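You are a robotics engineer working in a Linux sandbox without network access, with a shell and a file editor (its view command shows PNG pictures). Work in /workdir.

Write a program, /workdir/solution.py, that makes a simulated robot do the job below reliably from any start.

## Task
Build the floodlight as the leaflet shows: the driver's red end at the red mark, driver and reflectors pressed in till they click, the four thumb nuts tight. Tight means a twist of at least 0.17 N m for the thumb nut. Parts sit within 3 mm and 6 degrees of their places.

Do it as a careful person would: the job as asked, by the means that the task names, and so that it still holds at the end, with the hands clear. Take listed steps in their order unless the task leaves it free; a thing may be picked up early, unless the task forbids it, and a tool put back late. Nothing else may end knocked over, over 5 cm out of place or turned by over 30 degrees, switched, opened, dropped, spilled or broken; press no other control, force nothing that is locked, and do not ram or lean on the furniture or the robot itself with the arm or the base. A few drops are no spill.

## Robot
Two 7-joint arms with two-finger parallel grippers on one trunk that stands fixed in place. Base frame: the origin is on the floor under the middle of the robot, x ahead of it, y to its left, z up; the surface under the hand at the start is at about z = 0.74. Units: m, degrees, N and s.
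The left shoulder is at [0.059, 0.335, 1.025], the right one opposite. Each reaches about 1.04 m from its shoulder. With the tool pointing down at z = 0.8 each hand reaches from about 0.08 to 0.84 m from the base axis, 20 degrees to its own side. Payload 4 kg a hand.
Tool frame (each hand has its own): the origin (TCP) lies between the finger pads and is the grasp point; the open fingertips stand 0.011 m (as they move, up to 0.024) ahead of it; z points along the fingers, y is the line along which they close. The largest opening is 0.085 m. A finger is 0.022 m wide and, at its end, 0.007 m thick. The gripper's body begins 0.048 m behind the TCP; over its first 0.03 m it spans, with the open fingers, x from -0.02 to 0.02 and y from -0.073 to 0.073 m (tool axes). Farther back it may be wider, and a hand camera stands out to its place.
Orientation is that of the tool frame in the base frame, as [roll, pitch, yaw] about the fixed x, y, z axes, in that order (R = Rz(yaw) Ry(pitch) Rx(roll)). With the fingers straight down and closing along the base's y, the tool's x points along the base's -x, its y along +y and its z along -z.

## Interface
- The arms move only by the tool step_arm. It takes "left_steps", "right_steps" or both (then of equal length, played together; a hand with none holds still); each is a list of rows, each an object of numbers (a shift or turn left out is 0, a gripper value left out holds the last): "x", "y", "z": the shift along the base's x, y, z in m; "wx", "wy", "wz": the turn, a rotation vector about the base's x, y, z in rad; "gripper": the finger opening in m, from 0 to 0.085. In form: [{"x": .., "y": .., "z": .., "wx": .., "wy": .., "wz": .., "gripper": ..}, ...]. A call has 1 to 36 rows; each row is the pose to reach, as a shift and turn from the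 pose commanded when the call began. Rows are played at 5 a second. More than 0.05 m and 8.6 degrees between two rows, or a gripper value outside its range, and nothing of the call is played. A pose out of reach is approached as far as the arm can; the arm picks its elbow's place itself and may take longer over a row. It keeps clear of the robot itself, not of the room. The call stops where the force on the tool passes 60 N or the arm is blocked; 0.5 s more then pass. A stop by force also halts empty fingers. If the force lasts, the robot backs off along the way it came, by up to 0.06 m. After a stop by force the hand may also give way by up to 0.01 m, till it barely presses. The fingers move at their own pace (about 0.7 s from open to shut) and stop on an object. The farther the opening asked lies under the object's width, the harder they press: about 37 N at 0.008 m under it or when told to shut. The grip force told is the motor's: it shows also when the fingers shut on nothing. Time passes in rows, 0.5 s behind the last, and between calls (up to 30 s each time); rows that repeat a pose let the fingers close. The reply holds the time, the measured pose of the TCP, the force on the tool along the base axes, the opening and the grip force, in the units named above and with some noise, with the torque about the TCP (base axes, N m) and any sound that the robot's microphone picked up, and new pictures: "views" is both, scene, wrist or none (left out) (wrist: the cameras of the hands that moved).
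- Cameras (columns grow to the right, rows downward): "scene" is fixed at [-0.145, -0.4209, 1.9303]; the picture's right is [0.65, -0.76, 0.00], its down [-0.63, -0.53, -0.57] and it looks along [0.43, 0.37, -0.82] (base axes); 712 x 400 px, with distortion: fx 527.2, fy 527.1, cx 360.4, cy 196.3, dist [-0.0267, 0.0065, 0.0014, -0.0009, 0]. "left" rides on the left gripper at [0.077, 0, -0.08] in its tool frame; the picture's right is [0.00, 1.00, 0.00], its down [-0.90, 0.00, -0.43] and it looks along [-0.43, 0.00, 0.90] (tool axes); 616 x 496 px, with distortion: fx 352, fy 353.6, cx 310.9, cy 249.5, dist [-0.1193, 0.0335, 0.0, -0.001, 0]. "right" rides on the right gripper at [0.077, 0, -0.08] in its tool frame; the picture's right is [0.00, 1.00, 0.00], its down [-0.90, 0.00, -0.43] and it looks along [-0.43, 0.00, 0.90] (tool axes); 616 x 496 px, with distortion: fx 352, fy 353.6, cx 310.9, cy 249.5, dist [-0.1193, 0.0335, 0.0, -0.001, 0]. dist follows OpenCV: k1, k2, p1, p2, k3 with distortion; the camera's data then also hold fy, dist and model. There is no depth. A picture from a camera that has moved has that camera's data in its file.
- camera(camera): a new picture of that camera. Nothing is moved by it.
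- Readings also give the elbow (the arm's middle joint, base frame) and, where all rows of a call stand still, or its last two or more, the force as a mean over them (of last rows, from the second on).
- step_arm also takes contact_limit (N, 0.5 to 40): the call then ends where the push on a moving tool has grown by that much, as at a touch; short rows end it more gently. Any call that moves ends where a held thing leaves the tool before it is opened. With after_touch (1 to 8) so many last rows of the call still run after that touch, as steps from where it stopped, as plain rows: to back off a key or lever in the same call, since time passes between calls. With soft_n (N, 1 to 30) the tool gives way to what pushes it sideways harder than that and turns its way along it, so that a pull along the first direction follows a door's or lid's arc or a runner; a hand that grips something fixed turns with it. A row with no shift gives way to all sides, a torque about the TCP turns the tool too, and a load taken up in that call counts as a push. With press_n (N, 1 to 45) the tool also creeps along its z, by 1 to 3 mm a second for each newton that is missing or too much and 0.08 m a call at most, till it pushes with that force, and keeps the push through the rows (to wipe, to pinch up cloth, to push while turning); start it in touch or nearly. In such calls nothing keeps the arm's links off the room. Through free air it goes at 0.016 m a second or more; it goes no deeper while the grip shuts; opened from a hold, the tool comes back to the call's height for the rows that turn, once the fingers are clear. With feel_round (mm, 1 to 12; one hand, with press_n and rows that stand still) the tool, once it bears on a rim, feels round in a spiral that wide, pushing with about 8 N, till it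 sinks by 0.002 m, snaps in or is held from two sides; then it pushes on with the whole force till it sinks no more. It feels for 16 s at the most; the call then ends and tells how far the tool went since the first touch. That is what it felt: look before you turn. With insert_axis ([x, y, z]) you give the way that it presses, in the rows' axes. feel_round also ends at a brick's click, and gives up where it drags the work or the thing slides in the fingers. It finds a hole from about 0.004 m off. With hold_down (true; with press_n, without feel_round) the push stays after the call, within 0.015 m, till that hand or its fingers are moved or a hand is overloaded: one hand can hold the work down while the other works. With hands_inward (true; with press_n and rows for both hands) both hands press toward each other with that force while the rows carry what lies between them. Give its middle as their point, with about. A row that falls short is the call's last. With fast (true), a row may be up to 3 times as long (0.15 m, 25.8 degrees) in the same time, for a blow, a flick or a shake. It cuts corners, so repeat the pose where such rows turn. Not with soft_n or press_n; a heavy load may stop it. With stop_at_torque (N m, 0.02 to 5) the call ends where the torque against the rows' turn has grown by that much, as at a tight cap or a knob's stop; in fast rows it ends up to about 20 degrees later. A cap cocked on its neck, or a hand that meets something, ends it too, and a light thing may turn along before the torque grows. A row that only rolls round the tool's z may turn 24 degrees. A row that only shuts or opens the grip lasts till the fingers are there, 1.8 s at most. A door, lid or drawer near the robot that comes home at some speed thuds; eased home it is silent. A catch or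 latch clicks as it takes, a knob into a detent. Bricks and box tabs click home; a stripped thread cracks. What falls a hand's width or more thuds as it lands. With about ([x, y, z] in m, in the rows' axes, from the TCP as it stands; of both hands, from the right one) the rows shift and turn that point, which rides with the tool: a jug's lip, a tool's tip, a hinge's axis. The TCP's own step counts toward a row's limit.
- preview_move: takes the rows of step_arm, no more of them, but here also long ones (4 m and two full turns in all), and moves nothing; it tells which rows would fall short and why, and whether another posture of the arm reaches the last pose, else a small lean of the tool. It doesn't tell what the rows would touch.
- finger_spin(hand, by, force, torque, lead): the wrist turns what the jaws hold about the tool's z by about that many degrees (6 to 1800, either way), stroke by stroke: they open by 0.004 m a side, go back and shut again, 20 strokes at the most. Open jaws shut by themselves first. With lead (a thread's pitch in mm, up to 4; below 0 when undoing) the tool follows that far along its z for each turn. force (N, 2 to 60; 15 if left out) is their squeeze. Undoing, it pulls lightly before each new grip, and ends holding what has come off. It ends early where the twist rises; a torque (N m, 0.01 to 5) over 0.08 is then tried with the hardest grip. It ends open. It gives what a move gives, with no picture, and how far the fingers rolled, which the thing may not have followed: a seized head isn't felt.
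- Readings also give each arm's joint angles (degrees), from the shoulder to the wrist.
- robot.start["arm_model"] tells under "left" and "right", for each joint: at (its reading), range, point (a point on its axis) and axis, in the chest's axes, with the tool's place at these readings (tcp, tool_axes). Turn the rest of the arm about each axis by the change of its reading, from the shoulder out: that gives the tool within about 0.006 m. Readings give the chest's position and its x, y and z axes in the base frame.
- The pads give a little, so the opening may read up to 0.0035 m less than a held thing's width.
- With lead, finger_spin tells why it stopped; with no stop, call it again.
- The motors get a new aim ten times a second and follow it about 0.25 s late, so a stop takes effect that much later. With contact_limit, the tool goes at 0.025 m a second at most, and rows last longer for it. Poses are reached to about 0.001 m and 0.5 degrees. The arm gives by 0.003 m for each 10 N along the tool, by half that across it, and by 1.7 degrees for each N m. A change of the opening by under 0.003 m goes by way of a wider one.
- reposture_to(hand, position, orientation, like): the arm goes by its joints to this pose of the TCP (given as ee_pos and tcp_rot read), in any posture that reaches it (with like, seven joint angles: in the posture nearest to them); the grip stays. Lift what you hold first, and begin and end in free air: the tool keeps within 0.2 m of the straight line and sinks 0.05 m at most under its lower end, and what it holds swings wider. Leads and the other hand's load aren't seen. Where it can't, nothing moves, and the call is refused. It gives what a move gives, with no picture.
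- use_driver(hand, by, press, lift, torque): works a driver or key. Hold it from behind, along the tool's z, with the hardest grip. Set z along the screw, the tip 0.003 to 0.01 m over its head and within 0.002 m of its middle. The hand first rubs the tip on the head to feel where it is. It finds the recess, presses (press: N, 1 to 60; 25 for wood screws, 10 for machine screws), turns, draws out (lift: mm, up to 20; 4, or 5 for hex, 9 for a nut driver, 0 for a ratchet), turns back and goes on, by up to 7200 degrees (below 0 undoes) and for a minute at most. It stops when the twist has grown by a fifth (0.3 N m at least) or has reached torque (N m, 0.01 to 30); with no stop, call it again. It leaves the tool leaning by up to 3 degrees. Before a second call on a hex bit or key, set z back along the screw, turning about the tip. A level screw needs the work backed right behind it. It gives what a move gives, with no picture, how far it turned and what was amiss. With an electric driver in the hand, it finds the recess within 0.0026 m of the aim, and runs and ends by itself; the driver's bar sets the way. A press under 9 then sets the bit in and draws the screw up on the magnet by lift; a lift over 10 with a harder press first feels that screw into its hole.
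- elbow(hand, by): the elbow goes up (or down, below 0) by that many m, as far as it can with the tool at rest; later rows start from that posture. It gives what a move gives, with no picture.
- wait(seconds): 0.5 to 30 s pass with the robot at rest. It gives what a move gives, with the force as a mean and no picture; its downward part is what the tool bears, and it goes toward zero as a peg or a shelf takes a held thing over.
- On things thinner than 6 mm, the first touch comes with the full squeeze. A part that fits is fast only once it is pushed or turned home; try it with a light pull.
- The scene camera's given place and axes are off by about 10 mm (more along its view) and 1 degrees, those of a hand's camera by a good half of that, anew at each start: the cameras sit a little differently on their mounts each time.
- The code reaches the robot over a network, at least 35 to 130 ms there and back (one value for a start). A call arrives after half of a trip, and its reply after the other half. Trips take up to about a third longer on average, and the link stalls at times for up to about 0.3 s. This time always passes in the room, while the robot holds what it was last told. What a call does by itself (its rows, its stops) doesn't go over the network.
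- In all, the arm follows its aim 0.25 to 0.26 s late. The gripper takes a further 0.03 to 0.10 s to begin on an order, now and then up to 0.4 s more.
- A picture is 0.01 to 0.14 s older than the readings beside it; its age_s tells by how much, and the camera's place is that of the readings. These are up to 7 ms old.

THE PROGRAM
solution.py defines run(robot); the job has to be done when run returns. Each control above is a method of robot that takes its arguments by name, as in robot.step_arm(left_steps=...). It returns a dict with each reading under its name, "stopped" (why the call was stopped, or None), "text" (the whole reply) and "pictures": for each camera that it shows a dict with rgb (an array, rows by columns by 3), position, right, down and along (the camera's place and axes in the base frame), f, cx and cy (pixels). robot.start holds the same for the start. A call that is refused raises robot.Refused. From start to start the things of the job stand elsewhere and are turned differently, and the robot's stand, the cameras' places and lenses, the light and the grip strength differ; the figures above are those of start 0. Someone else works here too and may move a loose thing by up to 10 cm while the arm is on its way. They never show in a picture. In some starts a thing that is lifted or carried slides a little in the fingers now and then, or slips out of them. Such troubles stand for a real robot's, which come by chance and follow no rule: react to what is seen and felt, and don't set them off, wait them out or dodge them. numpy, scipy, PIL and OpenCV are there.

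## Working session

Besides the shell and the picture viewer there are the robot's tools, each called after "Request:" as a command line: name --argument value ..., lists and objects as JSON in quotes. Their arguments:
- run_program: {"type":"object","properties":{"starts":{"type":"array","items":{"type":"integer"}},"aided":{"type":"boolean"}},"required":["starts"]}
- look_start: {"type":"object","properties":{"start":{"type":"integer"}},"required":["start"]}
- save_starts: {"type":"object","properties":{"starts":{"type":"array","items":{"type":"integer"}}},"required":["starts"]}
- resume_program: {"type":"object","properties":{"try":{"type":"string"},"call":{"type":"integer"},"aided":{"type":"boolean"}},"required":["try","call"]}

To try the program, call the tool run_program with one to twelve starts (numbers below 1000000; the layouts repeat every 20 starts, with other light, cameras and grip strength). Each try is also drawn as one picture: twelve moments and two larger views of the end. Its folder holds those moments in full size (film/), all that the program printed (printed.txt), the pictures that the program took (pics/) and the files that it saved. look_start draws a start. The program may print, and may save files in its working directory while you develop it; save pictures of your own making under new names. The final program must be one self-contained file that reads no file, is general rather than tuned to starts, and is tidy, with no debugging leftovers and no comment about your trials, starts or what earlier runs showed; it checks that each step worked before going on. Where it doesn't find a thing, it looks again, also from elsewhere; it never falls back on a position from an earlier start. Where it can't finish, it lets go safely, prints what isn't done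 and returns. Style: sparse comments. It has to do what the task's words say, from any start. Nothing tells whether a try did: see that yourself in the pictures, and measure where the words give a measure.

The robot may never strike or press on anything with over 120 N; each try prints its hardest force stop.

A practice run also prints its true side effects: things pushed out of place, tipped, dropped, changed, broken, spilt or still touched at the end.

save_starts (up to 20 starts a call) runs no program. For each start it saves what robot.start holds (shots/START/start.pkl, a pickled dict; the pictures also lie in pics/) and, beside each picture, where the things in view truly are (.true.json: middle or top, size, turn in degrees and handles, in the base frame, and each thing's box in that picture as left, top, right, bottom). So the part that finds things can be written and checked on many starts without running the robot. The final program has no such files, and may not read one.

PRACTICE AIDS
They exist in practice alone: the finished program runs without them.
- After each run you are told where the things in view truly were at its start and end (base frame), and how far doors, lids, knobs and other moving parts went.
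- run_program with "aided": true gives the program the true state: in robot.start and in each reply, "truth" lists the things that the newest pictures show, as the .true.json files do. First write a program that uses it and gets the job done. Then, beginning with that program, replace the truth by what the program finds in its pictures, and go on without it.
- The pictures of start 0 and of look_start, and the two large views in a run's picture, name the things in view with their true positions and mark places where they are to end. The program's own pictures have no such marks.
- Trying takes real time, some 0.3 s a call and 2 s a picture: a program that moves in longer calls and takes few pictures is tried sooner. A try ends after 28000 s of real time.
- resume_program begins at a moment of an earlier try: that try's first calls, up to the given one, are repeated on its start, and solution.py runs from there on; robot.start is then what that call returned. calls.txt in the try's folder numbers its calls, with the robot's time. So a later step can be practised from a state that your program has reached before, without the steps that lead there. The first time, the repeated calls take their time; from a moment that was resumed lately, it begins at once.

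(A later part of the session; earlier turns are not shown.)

```bash
cd /workdir && cat src/c_vision.py src/d_search.py
```

```text
# ---------------------------------------------------------------- pictures

def finger_boxes(gap):
    g = gap / MM / 2
    tip = fingertip(gap) / MM
    parts = ((g - 0.5, g + 9, 12.5, tip - 40, tip + 0.5), (g, g + 15, 12, tip - 40, tip - 14),
             (g, g + 22, 16, tip - 60, tip - 34), (max(0.72 * g, g - 8), 72, 21, -70, tip - 50))
    return np.array([[(-x, min(s * a, s * b), z0), (x, max(s * a, s * b), z1)]
                     for a, b, x, z0, z1 in parts for s in (-1, 1)]) * MM


def fingertip(gap):
    """How far the fingertips stand ahead of the TCP at this opening."""
    return np.interp(gap, (0, 0.025, 0.04, 0.06, 0.085), (0.024, 0.0237, 0.0225, 0.019, 0.011))


def sample(image, uv):
    uv = np.asarray(uv, np.float32)
    out = cv2.remap(image, uv.reshape(len(uv), -1, 2), None, cv2.INTER_LINEAR, borderMode=cv2.BORDER_REPLICATE)
    return out.reshape(uv.shape[:-1] + image.shape[2:])


class Shot:
    """A hand camera's picture; its pose follows the camera's current mount estimate."""

    def __init__(self, picture, arm):
        self.arm, self.gap = arm, arm.gap
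        self.rgb = cv2.GaussianBlur(np.asarray(picture['rgb'], np.float32), (0, 0), 0.6)
        self.focal = np.array([picture['f'], picture.get('fy', picture['f'])])
        self.centre = np.array([picture['cx'], picture['cy']])
        self.dist = np.array(picture.get('dist', np.zeros(5)), float)
        self.given = camera_pose(picture)
        self.tool = self.given @ inv(arm.mount)

    @property
    def pose(self):
        return self.given @ self.arm.mount_error

    def pixels(self, local):
        depth = np.maximum(local[..., 2], 1e-3)
        a, b = np.clip(local[..., 0] / depth, -2, 2), np.clip(local[..., 1] / depth, -2, 2)
        k1, k2, p1, p2, k3 = self.dist
        r = a * a + b * b
        s = 1 + r * (k1 + r * (k2 + r * k3))
        return np.stack([a * s + 2 * p1 * a * b + p2 * (r + 2 * a * a),
                         b * s + p1 * (r + 2 * b * b) + 2 * p2 * a * b], -1) * self.focal + self.centre

    def project(self, points):
        return self.pixels(apply(inv(self.pose), points))

    def inside(self, uv, margin=4):
        return ((uv > margin) & (uv < np.array(self.rgb.shape[1::-1]) - 1 - margin)).all(-1)

    def plan(self, corner, cell, size, z):
        """The picture laid onto a level grid at height z (rows along x), and where that is valid."""
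        grid = np.array([[0, cell, corner[0]], [cell, 0, corner[1]], [0, 0, z], [0, 0, 1]])
        K = np.array([[self.focal[0], 0, self.centre[0]], [0, self.focal[1], self.centre[1]], [0, 0, 1]])
        maps = cv2.initUndistortRectifyMap(K, self.dist, np.eye(3), inv(inv(self.pose)[:3] @ grid), size[::-1], cv2.CV_32FC1)
        clear = np.ones(self.rgb.shape[:2], np.uint8)
        for corners in finger_boxes(self.gap):
            uv = self.project(apply(self.tool, list(itertools.product(*corners.T))))
            cv2.fillConvexPoly(clear, cv2.convexHull(uv.astype(np.int32)), 0)
        soft = cv2.GaussianBlur(self.rgb, (0, 0), 0.4 * cell * self.focal[0] / (self.pose[2, 3] - z))
        return cv2.remap(soft, *maps, cv2.INTER_LINEAR), cv2.remap(clear, *maps, cv2.INTER_NEAREST) > 0


def coloured(rgb, colour):
    r, g, b = np.moveaxis(rgb + 3, -1, 0)
    tests = {
        'red': lambda: (np.maximum(g, b) < 0.72 * r) & (abs(g - b) < 0.14 * r),
        'blue': lambda: (r < 0.75 * b) & (g < 0.86 * b),
        'yellow': lambda: (np.minimum(r, g) - b > 0.3 * np.maximum(r, g)) & (g > 0.68 * r),
        'brass': lambda: (b < 0.9 * g) & (r > 0.95 * g),
        'warm': lambda: (r > 1.02 * b) & (r >= 0.98 * g),
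        'grey': lambda: (r > 0.86 * g) & (b > 0.87 * r),
        'dark': lambda: (r > 0.86 * g) & (b > 0.87 * r) & (g < 150),
        'green': lambda: (r < 0.86 * g) & (b < 1.25 * g),
        'wood': lambda: (b < 0.85 * r) & (g > 0.62 * r) & (b > 0.52 * g),
        'ground': lambda: coloured(rgb, 'green') | coloured(rgb, 'wood')}
    return tests[colour]()


def camera_pose(picture):
    axes = np.column_stack([picture[k] for k in ('right', 'down', 'along')])
    return pose(picture['position'], Rotation.from_matrix(axes).as_rotvec())


class Thing:
    def __init__(self, shape, where):
        self.shape, self.pose = shape, where
        self.seat = None  # its pose in the housing, once it is built in


def in_sight(shot, thing, points, others):
    """Indices of those of the thing's points that nothing known hides in the shot."""
    world = apply(thing.pose, points)
    local = apply(inv(shot.pose), world)
    keep = np.flatnonzero(shot.inside(shot.pixels(local)) & (local[:, 2] > 0.03))
    covers = [(shot.tool, finger_boxes(shot.gap)), (thing.pose, thing.shape.boxes)]
    covers += [(o.pose, o.shape.boxes) for o in others
               if o is not thing and apart(o.pose, thing.pose) < o.shape.radius + thing.shape.radius + 0.05]
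    for where, boxes in covers:
        if len(keep):
            T = inv(where)
            keep = keep[~blocked(apply(T, shot.pose[:3, 3]), apply(T, world[keep]), boxes)]
    return keep


def paint_match(shot, thing, others=()):
    """The share of the thing's worst-matching colour that the shot shows where it should be."""
    shares = []
    for colour, points in thing.shape.paint:
        seen = points[in_sight(shot, thing, points, others)]
        if len(seen) > 3:
            shares.append(coloured(sample(shot.rgb, shot.project(apply(thing.pose, seen))), colour).mean())
    return min(shares, default=0.0)


def visible_edges(shot, thing, others):
    """The thing's edge points that the shot can show: camera coordinates, pixels, normals and rows."""
    edges = thing.shape.edges
    to_camera = inv(shot.pose) @ thing.pose
    eye = inv(to_camera)[:3, 3]
    points, along = edges[:, :3].copy(), edges[:, 3:6]
    points += edges[:, 9:10] * unit(np.cross(along, eye - points))
    side_shows = np.sum(np.cross(along, (0, 0, 1)) * (eye - points), 1) > 0
    points[:, 2] -= edges[:, 11] * side_shows
    local = apply(to_camera, points)
    uv = shot.pixels(local)
    keep = in_sight(shot, thing, points, others)
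    step = unit(shot.pixels(local[keep] + 1e-4 * along[keep] @ to_camera[:3, :3].T) - uv[keep])
    return local[keep], uv[keep], np.c_[step[:, 1], -step[:, 0]], edges[keep]


def find_edges(shot, uv, normal, edges, reach):
    """Searches along each normal; gives the offset of the best edge (px) and its strength."""
    offsets = np.arange(-np.ceil(reach) - 2.5, np.ceil(reach) + 2.6, 0.5)
    line_uv = uv[:, None] + offsets[:, None] * normal[:, None]
    aside = np.c_[-normal[:, 1], normal[:, 0]][:, None]
    profile = sum(sample(shot.rgb, line_uv + k * aside) for k in (-1.2, 0, 1.2)) / 3
    slope = (profile[:, 6:-2] - profile[:, 2:-6]) / 2
    crest = (2 * profile[:, 4:-4] - profile[:, 8:] - profile[:, :-8]) / 4
    tone = edges[:, None, 6:9]
    signed = np.sum(np.where(edges[:, None, 10:11] > 0, crest, slope) * tone, 2)
    response = np.where(tone.any(2), signed, norm(slope, axis=2))
    before, here, after = response[:, :-2], response[:, 1:-1], response[:, 2:]
    offsets = offsets[5:-5]
    merit = np.sqrt(np.maximum(here, 0)) * ((here >= before) & (here > after)) * np.exp(-(offsets / reach) ** 2)
    pick = np.arange(len(uv)), merit.argmax(1)
    a, b, c = before[pick], here[pick], after[pick]
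    shift = np.clip(0.25 * (c - a) / np.maximum(2 * b - a - c, 1e-6), -0.25, 0.25)
    return offsets[pick[1]] + shift, np.where(merit[pick] > 0, b, 0)


def adjust(shots, things, freedom, reaches, others=(), cameras=()):
    """Moves the things (and the mounts of the given cameras) till their edges match the shots.

    freedom: the expected error of each thing along and about its own axes (mm, degrees).
    reaches: how far edges are sought in each round (mm). Gives (share, count) of matching points per thing.
    """
    first = [t.pose.copy() for t in things]
    scale = np.repeat([MM, np.pi / 180], 3)
    stiffness = np.concatenate([np.asarray(freedom) * scale] * len(things)
                               + [np.repeat([6.0, 0.7], 3) * scale] * len(cameras)) ** -2.0
    for reach in reaches:
        H = np.diag(stiffness)
        g = -stiffness * np.concatenate([twist(inv(a) @ t.pose) for a, t in zip(first, things)]
                                        + [twist(c.mount_error) for c in cameras])
        tally = np.zeros((len(things), 2))
        for (i, thing), shot in itertools.product(enumerate(things), shots):
            local, uv, normal, edges = visible_edges(shot, thing, others)
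            if len(uv) < 8:
                continue
            span = max(2.0, reach * MM * shot.focal[0] / np.median(local[:, 2]))
            miss, strength = find_edges(shot, uv, normal, edges, span)
            weight = np.clip((strength - 1.5) / 8, 0, 1) / (1 + (miss / (0.3 * span)) ** 2)
            tally[i] += np.sum((strength > 2.5) & (abs(miss) < 1.0)), len(uv)
            rise = np.column_stack([np.sum((shot.pixels(local + d) - uv) * normal, 1) for d in np.eye(3) * 1e-5]) / 1e-5
            to_thing = inv(thing.pose) @ shot.pose
            turned = rise @ to_thing[:3, :3].T
            J, index = np.c_[turned, np.cross(apply(to_thing, local), turned)], np.arange(6) + 6 * i
            if shot.arm in cameras:
                J = np.c_[J, -rise, -np.cross(local, rise)]
                index = np.r_[index, np.arange(6) + 6 * (len(things) + cameras.index(shot.arm))]
            H[np.ix_(index, index)] += J.T @ (J * weight[:, None])
            g[index] += J.T @ (weight * miss)
        steps = [pose(s[:3], s[3:]) for s in np.linalg.solve(H, g).reshape(-1, 6)]
        for thing, step in zip(things, steps):
            thing.pose = thing.pose @ step
        for camera, step in zip(cameras, steps[len(things):]):
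            camera.mount_error = camera.mount_error @ step
    return [(good / max(seen, 1), int(good)) for good, seen in tally]


# ---------------------------------------------------------------- finding things

def direction_field(plan, valid):
    """Edge directions as complex numbers of doubled angle and a length of at most 1."""
    slope = (cv2.Sobel(plan, cv2.CV_32F, 0, 1) + 1j * cv2.Sobel(plan, cv2.CV_32F, 1, 0)) / 8
    return (slope ** 2).sum(2) / ((abs(slope) ** 2).sum(2) + 40) * ndimage.binary_erosion(valid, iterations=2)


def scan(shots, shape, near=None, radius=0.02):
    """Slides the shape's outline and colours over each shot; gives (score, shot, pose), best first."""
    cell = float(np.clip(shape.radius / 25, 1.4 * MM, 3 * MM))
    half = np.full(2, radius + shape.radius + 0.01) if near is not None else np.array([0.27, 0.35])
    size = tuple(fft.next_fast_len(int(2 * h / cell)) for h in half)
    base = TABLE + shape.lies if near is None else near[2, 3]
    flat = shape.edges[shape.edges[:, 5] == 0]
    high = flat[:, 2] > flat[:, 2].min() + 0.01
    layers = [(None, rows[:, :3], -(rows[:, 3] + 1j * rows[:, 4]) ** 2 / len(flat))
              for rows in (flat[high], flat[~high]) if len(rows) > len(flat) / 4]
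    layers += [(colour, points, np.full(len(points), 0.4 / len(points) / len(shape.paint))) for colour, points in shape.paint]
    corners, spectra = [], []
    for shot in shots:
        eye, ahead = shot.pose[:3, 3], shot.pose[:3, :3] @ (0, -0.17, 1)
        middle = (eye + ahead * (base - eye[2]) / ahead[2]) if near is None else near[:3, 3]
        corners.append(middle[:2] - np.array(size) * cell / 2)
        plans = [shot.plan(corners[-1], cell, size, base + points[:, 2].mean()) for _, points, _ in layers]
        spectra.append([fft.fft2((coloured(plan, colour) & valid if colour else direction_field(plan, valid)).astype(np.complex64))
                        for (plan, valid), (colour, _, _) in zip(plans, layers)])
    best, best_yaw = np.zeros((2, len(shots), *size), np.float32)
    for yaw in np.arange(0, 360 / shape.turns, np.degrees(2.6 * cell / shape.radius)) if shape.turns else [0]:
        kernels = []
        for colour, points, values in layers:
            kernel = np.zeros(size, np.complex64)
            cells = np.round(apply(at(yaw=yaw), points)[:, :2] / cell).astype(int)
            np.add.at(kernel, tuple(cells.T), values * (1 if colour else np.exp(2j * np.radians(yaw))))
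            kernels.append(fft.fft2(kernel).conj())
        for k, spectrum in enumerate(spectra):
            score = fft.ifft2(sum(s * kernel for s, kernel in zip(spectrum, kernels))).real
            best_yaw[k][score > best[k]] = yaw
            best[k] = np.maximum(best[k], score)
    hits = []
    for shot, corner, score, yaws in zip(shots, corners, best, best_yaw):
        peaks = (score == ndimage.maximum_filter(score, int(shape.radius / cell))) & (score > 0.4)
        for i, j in np.argwhere(peaks):
            where = at(*(corner + cell * np.array([i, j])), base, float(yaws[i, j]))
            if near is None or apart(where, near) < radius:
                hits.append((float(score[i, j]), shot, where))
    return sorted(hits, key=lambda hit: -hit[0])


def best_fit(shots, thing, guesses, freedom, reaches, others=()):
    """Fits the thing from each guess and keeps the pose that matches most edge points."""
    results = []
    for guess in guesses:
        thing.pose = guess
        results.append((*adjust(shots, [thing], freedom, reaches, others)[0], thing.pose))
    share, points, thing.pose = max(results, key=lambda r: r[0] * r[1])
    return share, points


def leanings(where, degrees, count=6):
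    return [where] + [where @ pose(rotvec=np.radians(degrees) * np.array([np.cos(a), np.sin(a), 0]))
                      for a in np.arange(count) * 2 * np.pi / count]


def triangulate(shots, thing, eye, others):
    """Finds how far along its line of sight the thing lies; it may rest on something."""
    first, freedom = thing.pose, (3, 3, 6, 1, 1, 3)
    if best_fit(shots, thing, [first], freedom, (2, 2, 1), others)[0] < 0.55 and len(shots) > 1:
        ray = eye - first[:3, 3]
        heights = np.arange(TABLE - 0.008, TABLE + 0.07, 0.005) - first[2, 3]
        best_fit(shots, thing, [first] + [at(*ray * h / ray[2]) @ first for h in heights], freedom, (2, 1), others)


def find(shots, shape, count, others=(), near=None, radius=0.02):
    """Up to count things of this shape that are not among the others already."""
    found, tried = [], []
    for score, shot, where in scan(shots, shape, near, radius):
        taken = found + [o for o in others if o.shape is shape]
        if any(apart(where, t.pose) < 0.7 * shape.size[1] for t in taken) or sum(apart(where, T) < 0.01 for T in tried) > 2:
            continue
        tried.append(where)
        thing = Thing(shape, where)
        share, points = best_fit([shot], thing, [where], (8, 8, 8, 1, 1, 6), (3, 3, 2, 2, 1, 1), others)
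        if shape in (COVER, SEAL) and share < 0.8:
            share, points = best_fit([shot], thing, leanings(thing.pose, 8), (8, 8, 8, 4, 4, 6), (4, 3, 3, 2, 2, 1, 1), others)
        painted = paint_match(shot, thing, others) > 0.4 or min(share, score) > 0.78
        if share > 0.5 and points > min(0.25 * len(shape.edges), 150) and painted:
            triangulate([s for s in shots if s.arm is shot.arm], thing, shot.pose[:3, 3], others)
            found.append(thing)
        LOG('   cand', shape.name, round(score, 2), shot.n, thing.pose[:3, 3] * 1000, round(share, 2), points, round(paint_match(shot, thing, others), 2), thing in found)
        if len(found) == count or len(tried) > 6 * count + 6:
            break
    return found


def fit_in_fingers(shot, shape, in_hand):
    """Fits a part at the fingertips, given about where it is in the tool frame; gives (share, pose).

    A larger slip is believed only where it matches clearly better than a smaller one.
    """
    thing, guess = Thing(HELD_CUP if shape is CUP else shape, None), shot.tool @ in_hand
    slips = [shot.tool @ pose((x, 0, z), (0, a, 0)) @ in_hand
             for x in (0, -0.005, 0.005) for z in (0, -0.005, 0.005) for a in (0, -0.2, 0.2)]
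    best = -1, guess
    for guesses, freedom, reaches in (
            ([guess], (1, 0.5, 0.5, 0.3, 0.5, 0.5) if shape.turns else (1, 0.5, 0.1, 0.2, 0.2, 0.1), (1, 1, 0.7, 0.5)),
            ([guess], (3, 1, 3, 0.5, 4, 1.5) if shape.turns else (2, 1, 0.1, 0.2, 0.2, 0.1), (2, 1.5, 1, 0.7, 0.5)),
            (slips, (4, 1, 4, 0.5, 8, 2), (3, 2, 1.5, 1, 0.7, 0.5))):
        share, _ = best_fit([shot], thing, guesses, freedom, reaches)
        LOG('     stage', round(share, 2), twist(inv(guess) @ thing.pose) * 1000)
        if share > best[0] + 0.06:
            best = share, thing.pose
        moved = norm(best[1][:3, 3] - guess[:3, 3])
        if (best[0] > 0.8 and moved < 2 * MM) or (best[0] > 0.6 and moved < 1.2 * MM and not shape.turns):
            break
    return best


def calibrate(arm, shots, anchors):
    """Finds how the hand camera really sits, from shots of the same things from all sides."""
    sightings = []
    for k, anchor in enumerate(anchors):
        marks = anchor.shape.edges[::len(anchor.shape.edges) // 6, :3]
        for shot in shots:
            for seen in find([shot], anchor.shape, 1, near=anchor.pose, radius=0.03):
                turn = yaw_of(anchor.pose) - yaw_of(seen.pose)
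                same_way = at(yaw=turn - wrap(turn, 360 / anchor.shape.turns))
                sightings.append((k, marks, shot, shot.project(apply(seen.pose @ same_way, marks))))
    if len({id(s[2]) for s in sightings}) < 4:
        raise Trouble(f'too few views to calibrate the {arm.side} camera')
    scale = np.tile(np.repeat([6 * MM, 0.012], 3), len(anchors) + 1)

    def corrections(x):
        return [pose(s[:3], s[3:]) for s in (x * scale).reshape(-1, 6)]

    def misses(x):
        *shifts, error = corrections(x)
        return np.concatenate([x] + [(s.pixels(apply(inv(s.given @ error) @ anchors[k].pose @ shifts[k], marks)) - uv).ravel()
                                     for k, marks, s, uv in sightings])

    *shifts, arm.mount_error = corrections(optimize.least_squares(misses, 0 * scale, loss='soft_l1').x)
    for anchor, shift in zip(anchors, shifts):
        anchor.pose = anchor.pose @ shift
    LOG('init', arm.side, len(sightings), twist(arm.mount_error) * 1000)
    adjust(shots, anchors, (5, 5, 5, 0.3, 0.3, 3), (2, 1, 1), anchors, [arm])
    LOG('fine', arm.side, len(sightings), twist(arm.mount_error) * 1000)
```

```bash
cd /workdir && cat src/e_arm.py src/f_bench.py src/z_log.py build.sh
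```

```text
# ---------------------------------------------------------------- arms

class Trouble(Exception):
    """A step did not work out."""


class Arm:
    def __init__(self, robot, side):
        self.robot, self.side, self.sign = robot, side, 1 if side == 'left' else -1
        model = robot.start['arm_model'][side]
        points = np.array(model['point'])
        upper, fore = norm(points[3] - points[1]), norm(points[5] - points[3])
        self.shoulder = points[1] + robot.start['chest position']
        self.hand_length = norm(points[5] - model['tcp'])
        self.far, self.near = np.sqrt(upper ** 2 + fore ** 2 + 2 * upper * fore * np.cos(np.radians(model['range'][3])))
        self.clicks = 0
        self.read(robot.start)
        self.mount = inv(self.pose) @ camera_pose(robot.start['pictures'][side])
        self.mount_error = np.eye(4)
        self.rest = self.facing(self.shoulder[0] + 0.26, self.shoulder[1] + 0.26 * self.sign, TABLE + 0.32, 60)

    def read(self, reply):
        def get(name):
            return reply[f'{self.side}_{name}']
        self.pose = pose(get('ee_pos'), Rotation.from_euler('xyz', get('tcp_rot'), degrees=True).as_rotvec())
        self.gap, self.squeeze, self.moment = get('finger_gap'), get('gripper_force'), np.array(get('moment'))
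        LOG(setattr(self, 'force', np.array(get('ft_force'))))
        self.clicks += bool(re.search(r'heard:.*(snap|click)', reply['text']))
        self.joints = get('joint angles')
        return reply

    def wrist(self, T):
        return T[:3, 3] - self.hand_length * T[:3, 2] - self.shoulder

    def margin(self, T):
        """How far inside the arm's reach this tool pose lies."""
        d = norm(self.wrist(T))
        return min(d - self.near, self.far - d)

    def drawn_in(self, T, margin):
        """The tool pose, moved toward the shoulder if it lies too near the end of the reach."""
        wrist = self.wrist(T)
        excess = norm(wrist[:2]) - np.sqrt((self.far - margin) ** 2 - wrist[2] ** 2)
        return at(*unit(wrist[:2]) * -max(0, excess)) @ T

    def bearing(self, T):
        return np.degrees(np.arctan2(T[1, 3] - self.shoulder[1], T[0, 3] - self.shoulder[0]))

    def wind(self, T):
        """How far the wrist is wound up from facing away from the shoulder; 180 is mid-range."""
        return 175 + wrap(self.sign * (yaw_of(T) - self.bearing(T)) - 175)

    def facing(self, x, y, z, wind):
        return at(x, y, z, self.bearing(at(x, y)) + self.sign * wind) @ DOWN

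    def path(self, goals, step):
        """Poses on the way through the goals, turning the way round that the wrist allows."""
        start, poses = self.pose, []
        wound = 180 - self.joints[6]
        wound += wrap(self.wind(start) - wound)
        for goal in goals:
            turn, swing = wrap(yaw_of(goal) - yaw_of(start)), self.bearing(goal) - self.bearing(start)
            if abs(turn) > 12 or apart(start, goal) > 0.08:
                turn = self.sign * (self.wind(goal) - wound) + swing
            wound += self.sign * (turn - swing)
            lean0, lean1 = (rotvec(at(yaw=-yaw_of(T)) @ T @ DOWN) for T in (start, goal))
            shift = goal[:3, 3] - start[:3, 3]
            count = int(max(norm(shift * (1, 1, 1.7)) / step, np.hypot(turn, np.degrees(norm(lean1 - lean0))) / 7.5)) + 1
            for u in np.arange(1, count + 1) / count:
                T = at(*(start[:3, 3] + u * shift), yaw_of(start) + u * turn)
                T = T @ pose(rotvec=lean0 + u * (lean1 - lean0)) @ DOWN
                wrist = self.wrist(T)
                lack = np.sqrt(max(0, (self.near + 0.02) ** 2 - wrist[2] ** 2)) - norm(wrist[:2])
                T[:2, 3] += unit(wrist[:2]) * np.clip(lack, 0, 0.5 * min(u, 1 - u) * norm(shift[:2]))
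                poses.append(self.drawn_in(T, 0.005))
            start = goal
        return poses

    def play(self, poses, gripper=None, **options):
        """Runs through the poses; tells whether the arm was stopped."""
        origin, holding = self.pose, self.squeeze > 5 and gripper is None
        for first in range(0, len(poses), 36):
            part = poses[first:first + 36]
            moves = [np.r_[T[:3, 3] - origin[:3, 3], rotvec(T @ inv(origin))].tolist() for T in part]
            rows = [dict(zip(('x', 'y', 'z', 'wx', 'wy', 'wz'), move)) for move in moves]
            if gripper is not None:
                rows[0]['gripper'] = float(np.clip(gripper, 0, OPEN))
            reply = self.read(self.robot.step_arm(**{f'{self.side}_steps': rows}, **options))
            if holding and self.squeeze < 5:
                raise Trouble(f'the {self.side} hand lost its part')
            if reply['stopped']:
                return True
            if 'out of reach' in reply['text']:
                raise Trouble(f'the {self.side} arm fell short of a pose')
            origin = part[-1]
        return False

    def follow(self, poses, gripper=None):
        if self.play(poses + poses[-1:] * 2, gripper):
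            raise Trouble(f'the {self.side} arm was stopped on its way')

    def move(self, goal, gripper=None, step=0.04):
        self.follow(self.path([goal], step), gripper)

    def swing(self, goal):
        """Goes through free air by the joints, into the plain posture with the elbow up."""
        like = [-self.sign * self.bearing(goal), 20, 0, 90, 0, 70, 180 - self.wind(goal)]
        angles = Rotation.from_matrix(goal[:3, :3]).as_euler('xyz', degrees=True)
        try:
            self.read(self.robot.reposture_to(hand=self.side, position=goal[:3, 3].tolist(), orientation=angles.tolist(), like=like))
        except self.robot.Refused as e:
            LOG('  refused', e)
            self.move(goal)

    def settle(self, goal, within):
        """Works off the joints' friction till the tool stands at the goal."""
        for tries in range(7):
            miss, slack = twist(inv(self.pose) @ goal), within * (1 + tries / 4)
            if norm(miss[:2]) < slack and abs(miss[2]) < 2 * slack and norm(miss[3:]) < 20 * slack:
                return
            miss *= 0.65 if tries else 1
            self.move(self.pose @ pose(miss[:3], miss[3:]), step=0.015)

    def feel(self, goal, limit, step=1.5 * MM):
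        """Goes toward the goal till the push has grown by the limit; tells whether it touched."""
        poses = self.path([goal], step)
        return self.play(poses + poses[-1:], contact_limit=limit)

    def press(self, force, **options):
        """Pushes along the fingers till the tool sinks no more."""
        for _ in range(3):
            height = self.pose[2, 3]
            self.play([self.pose] * 6, press_n=force, **options)
            if options or height - self.pose[2, 3] < 2 * MM:
                break

    def turn(self, degrees, rows, **options):
        """Turns clockwise about the fingers' axis."""
        self.play([self.pose @ at(yaw=degrees * (k + 1) / rows) for k in range(rows)], **options)

    def grip(self, gap):
        self.play([self.pose] * 3, gap)

    def wait(self):
        self.read(self.robot.wait(seconds=1))

    def spin(self, degrees, torque):
        """Screws on what is between the fingers; gives how far it turned till the torque was met, if it was."""
        reply = self.read(self.robot.finger_spin(hand=self.side, by=degrees, torque=torque, lead=1))
        return reply['fingers rolled'] if 'twist' in (reply['stopped'] or '') else None

    def turn_firmly(self, torque):
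        """Turns on in short steps with the hardest grip, up to the torque; gives the twist reached."""
        self.grip(0)
        twists = []
        for _ in range(10):
            self.turn(3, 3)
            twists.append(-self.moment @ self.pose[:3, 2])
            if len(twists) > 2 and np.mean(twists[-3:]) > torque:
                break
        LOG('  twists', np.round(twists, 2).tolist(), self.squeeze)
        return np.convolve(twists, np.ones(3) / 3, 'valid').max()

    def shoot(self):
        return Shot(self.robot.camera(camera=self.side)['pictures'][self.side], self)

    def viewpoint(self, point, distance, wind, lean=0.0):
        """The tool pose that points the camera at the point."""
        T = at(yaw=self.bearing(at(*point)) + self.sign * wind) @ pose(rotvec=(0, -np.radians(lean), 0)) @ DOWN
        T[:3, 3] = point - apply(T @ self.mount, (0, -0.12 * distance, distance))
        return T


# ---------------------------------------------------------------- the bench

def hand_points(gap):
    """Points on the outside of the hand, in the tool frame."""
    g, tip = gap / MM / 2, fingertip(gap) / MM
    half = [(x, y, z) for x in (-11, 0, 11) for y, z in ((g - 5, tip), (g, tip), (g + 7, tip), (g + 14, tip - 16), (g + 20, tip - 38))]
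    half += [(20, 70, tip - 62), (-20, 70, tip - 62), (102, 15, -85), (80, 15, -72), (-60, 20, -80), (80, 45, -140)]
    return np.array([(x, s * y, z) for x, y, z in half for s in (-1, 1)]) * MM


def hull_points(shape):
    return np.array([(x, y, 0) for x in (-0.5, 0, 0.5) for y in (-0.5, 0, 0.5)]) * shape.size


class Ground:
    """A map of the bench: the boards' rims, and what stands there besides the job's things."""

    CORNER, CELL, SIZE = np.array([0.1, -0.9]), 0.004, (225, 450)

    def __init__(self, shots, things):
        seen, green, wood = np.zeros((3, *self.SIZE))
        for shot in shots:
            plan, valid = shot.plan(self.CORNER, self.CELL, self.SIZE, TABLE + 0.004)
            seen += valid
            green += valid & coloured(plan, 'green')
            wood += valid & coloured(plan, 'wood')
        self.cells = np.dstack([*(np.indices(self.SIZE) * self.CELL + self.CORNER[:, None, None]), np.full(self.SIZE, TABLE)])
        known = np.any([beside(t, self.cells) < 0.025 + 0.03 * (t.shape.name == HOUSING.name) for t in things], 0)
        bare = ndimage.binary_opening(green + wood > 0, iterations=2)
        front = np.flatnonzero((bare & (green > 0)).sum(1) > 40)[0]
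        strange = ~bare & ~known & (seen > 0)
        strange[:front + 12] = False
        strange = ndimage.binary_opening(strange, np.ones((11, 11)))
        boards = ndimage.binary_fill_holes(ndimage.binary_closing(wood > green))
        boards = ndimage.binary_closing(ndimage.binary_opening(boards, np.ones((7, 7))), np.ones((13, 13)))
        rims = boards & ~ndimage.binary_erosion(boards)
        spread = ndimage.distance_transform_edt
        self.to_strange = (spread(~strange) - spread(strange)) * self.CELL
        self.to_rim = spread(~rims) * self.CELL
        self.room = np.minimum(spread(ndimage.binary_closing(bare | known, iterations=2)) * self.CELL - 0.035, self.to_rim)

    def free_spots(self, radius, things):
        spots = self.cells[::6, ::6][self.room[::6, ::6] > radius + 0.012]
        return spots[np.all([beside(t, spots) > radius + 0.045 for t in things], 0)]

    def clearance(self, points):
        cells = tuple(np.clip(((points[:, :2] - self.CORNER) / self.CELL).round().astype(int), 0, np.array(self.SIZE) - 1).T)
        height = points[:, 2] - TABLE
        # Strange things count as 85 mm high at their edge and as rising inward like the leaflet.
        tall = np.maximum(self.to_strange[cells] - 0.012 + 0.45 * np.maximum(0, height - 0.085), height - 0.28)
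        return min(tall.min(), np.maximum(self.to_rim[cells] - 0.003, 3 * (height - 0.010)).min())


def distance_to(thing, points):
    """How far the points are from the thing, taken as solid down to the table."""
    local, shape = apply(inv(thing.pose), points), thing.shape
    if not shape.turns:
        return np.maximum(norm(local[..., :2], axis=-1) - shape.radius, local[..., 2] - shape.size[2])
    boxes, local = np.vstack([shape.boxes, shape.bulk]), local[..., None, :]
    return np.maximum((boxes[:, 0] - local)[..., :2].max(-1), (local - boxes[:, 1]).max(-1)).min(-1)


def beside(thing, points):
    """How far the points are from the thing's outline, seen from above."""
    return (abs(apply(inv(level(thing.pose)), points)[..., :2]) - thing.shape.size[:2] / 2).max(-1)


def joined(whole, part, seat):
    """The whole's shape with the part built in at its seat."""
    edges = part.edges.copy()
    edges[:, :3], edges[:, 3:6] = apply(seat, edges[:, :3]), edges[:, 3:6] @ seat[:3, :3].T
    shape = copy.copy(whole)
    covered = blocked(np.array([0, 0, 10.0]), apply(inv(seat), whole.edges[:, :3]), part.boxes + np.outer((-1, 1), (MM, MM, 0)))
    shape.edges = np.vstack([whole.edges[~covered], edges])
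    shape.boxes = np.vstack([whole.boxes, part.boxes + seat[:3, 3]])
    shape.bulk = np.vstack([whole.bulk, part.bulk + seat[:3, 3]])
    if part is COVER:
        shape.paint = [(colour, apply(seat, points)) for colour, points in part.paint]
    return shape




import pickle as _pk
_N = [0]
_shoot = Arm.shoot
def _logged_shoot(self, tag='s'):
    o = self.robot.camera(camera=self.side)
    d = dict(o['pictures'][self.side]); d['truth'] = o.get('truth'); d['read'] = {self.side + '_finger_gap': self.gap}
    d['side'] = self.side; d['mount'] = self.mount; d['err'] = self.mount_error
    _N[0] += 1
    e = dict(d); e['rgb'] = cv2.imencode('.png', d['rgb'])[1]
    _pk.dump(e, open(f'v{_N[0]:03d}_{self.side}.pkl', 'wb'))
    s = Shot(d, self); s.n = _N[0]; s.truth = d['truth']
    return s
Arm.shoot = _logged_shoot
np.set_printoptions(suppress=True, linewidth=170, precision=1)
_LOGF = open('log.txt', 'w')
_print = print
def LOG(*a):
    if a[0] is not None: _print(*a, file=_LOGF, flush=True)
def print(*a, **k):
    _print(*a, **k)
    if not k: LOG(*a)
def EXTRA(reply):
    if not reply: return ''
    return [l for l in reply['text'].split('\n') if not l.startswith(('t:', 'left_', 'right_', 'chest')) and 'joints allow' not in l]
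_NAMES = {'housing': 'floodlight housing', 'LED module': 'led module', 'seal frame': 'seal frame', 'cover': 'glazed cover', 'driver': 'led driver', 'reflector': 'reflector cup', 'thumb nut': 'thumb nut'}
def TRUE(shot, thing):
    T = [t for t in shot.truth or [] if t['name'] == _NAMES[thing.shape.name]]
    if not T: return ''
    t = min(T, key=lambda t: norm(t['centre'][:2] - thing.pose[:2, 3]))
    return 'true err', (apply(thing.pose, (0, 0, t['size'][2] / 2)) - t['centre']) * 1000, t['yaw'], t['tilt'], t['foot_top_z']
class _Counted:
    def __init__(s, r): s._r = r; s.start = r.start; s.Refused = r.Refused; s.n = 0; s.f = open('calls_full.txt', 'w')
    def __getattr__(s, k):
        def call(**kw):
            o = getattr(s._r, k)(**kw); s.n += 1
            if k != 'camera':
                h = kw.get('hand') or ('left' if 'left_steps' in kw else 'right')
                print(s.n, o['t'], k, h, {a: (len(b) if a.endswith('steps') else b) for a, b in kw.items()}, *[o[h + '_' + x] for x in ('ee_pos', 'tcp_rot', 'ft_force', 'moment', 'finger_gap', 'gripper_force', 'joint angles')], o['stopped'], EXTRA(o), file=s.f, flush=True)
                if (o['stopped'] and 'as was asked' not in o['stopped']) or 'reach' in o['text'] or 'heard' in o['text']: LOG('  !!', s.n, o['stopped'], EXTRA(o))
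                if k == 'finger_spin' and 'fingers rolled' not in o: LOG('KEYS', list(o))
            return o
        return call
_STATE = None
def CALLS(b):
    import base64, zlib
    names = {id(v): k for k, v in globals().items() if isinstance(v, Shape)}
    st = dict(arms=[(a.mount, a.mount_error) for a in b.arms], H=b.housing.pose, loose=[(names[id(t.shape)], t.pose) for t in b.loose], built=[(names[id(t.shape)], t.seat) for t in b.built],
              ground={k: v.astype(np.float16) if v.dtype != bool else v for k, v in b.ground.__dict__.items()})
    open(f'state{b.robot.n}.txt', 'w').write(base64.b64encode(zlib.compress(_pk.dumps(st))).decode())
    return f'call {b.robot.n}'
def _restore(b):
    import base64, zlib
    st = _pk.loads(zlib.decompress(base64.b64decode(_STATE)))
    for a, (m, e) in zip(b.arms, st['arms']): a.mount, a.mount_error = m, e
    b.housing = Thing(HOUSING, st['H']); b.loose = [Thing(globals()[n], p) for n, p in st['loose']]
    for n, seat in st['built']:
        t = Thing(globals()[n], st['H'] @ seat); t.seat = seat; b.built.append(t); b.housing.shape = joined(b.housing.shape, t.shape, seat)
    b.ground = Ground.__new__(Ground); b.ground.__dict__ = {k: v.astype(float) if v.dtype != bool else v for k, v in st['ground'].items()}
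_run = run
def run(robot):
    r = _Counted(robot)
    if _STATE:
        Builder.survey = _restore
        r.n = _BASE
        r.start = dict(r.start, pictures={s: r.camera(camera=s)['pictures'][s] for s in ('left', 'right')})
    _run(r)
#!/bin/bash
# build.sh [statefile [extra.py]]: dev build with logging; "final": clean build
cd /workdir
if [ "$1" = final ]; then cat src/[a-y]_*.py | grep -v -E '^\s*LOG\(' > solution.py
else cat src/[a-z]_*.py > solution.py
  if [ -n "$1" ]; then echo "_STATE = '$(cat $1)'" >> solution.py; echo "_BASE = $(basename $1 | tr -dc 0-9)" >> solution.py; fi
  if [ -n "$2" ]; then cat $2 >> solution.py; fi
fi
python3 -m py_compile solution.py
```

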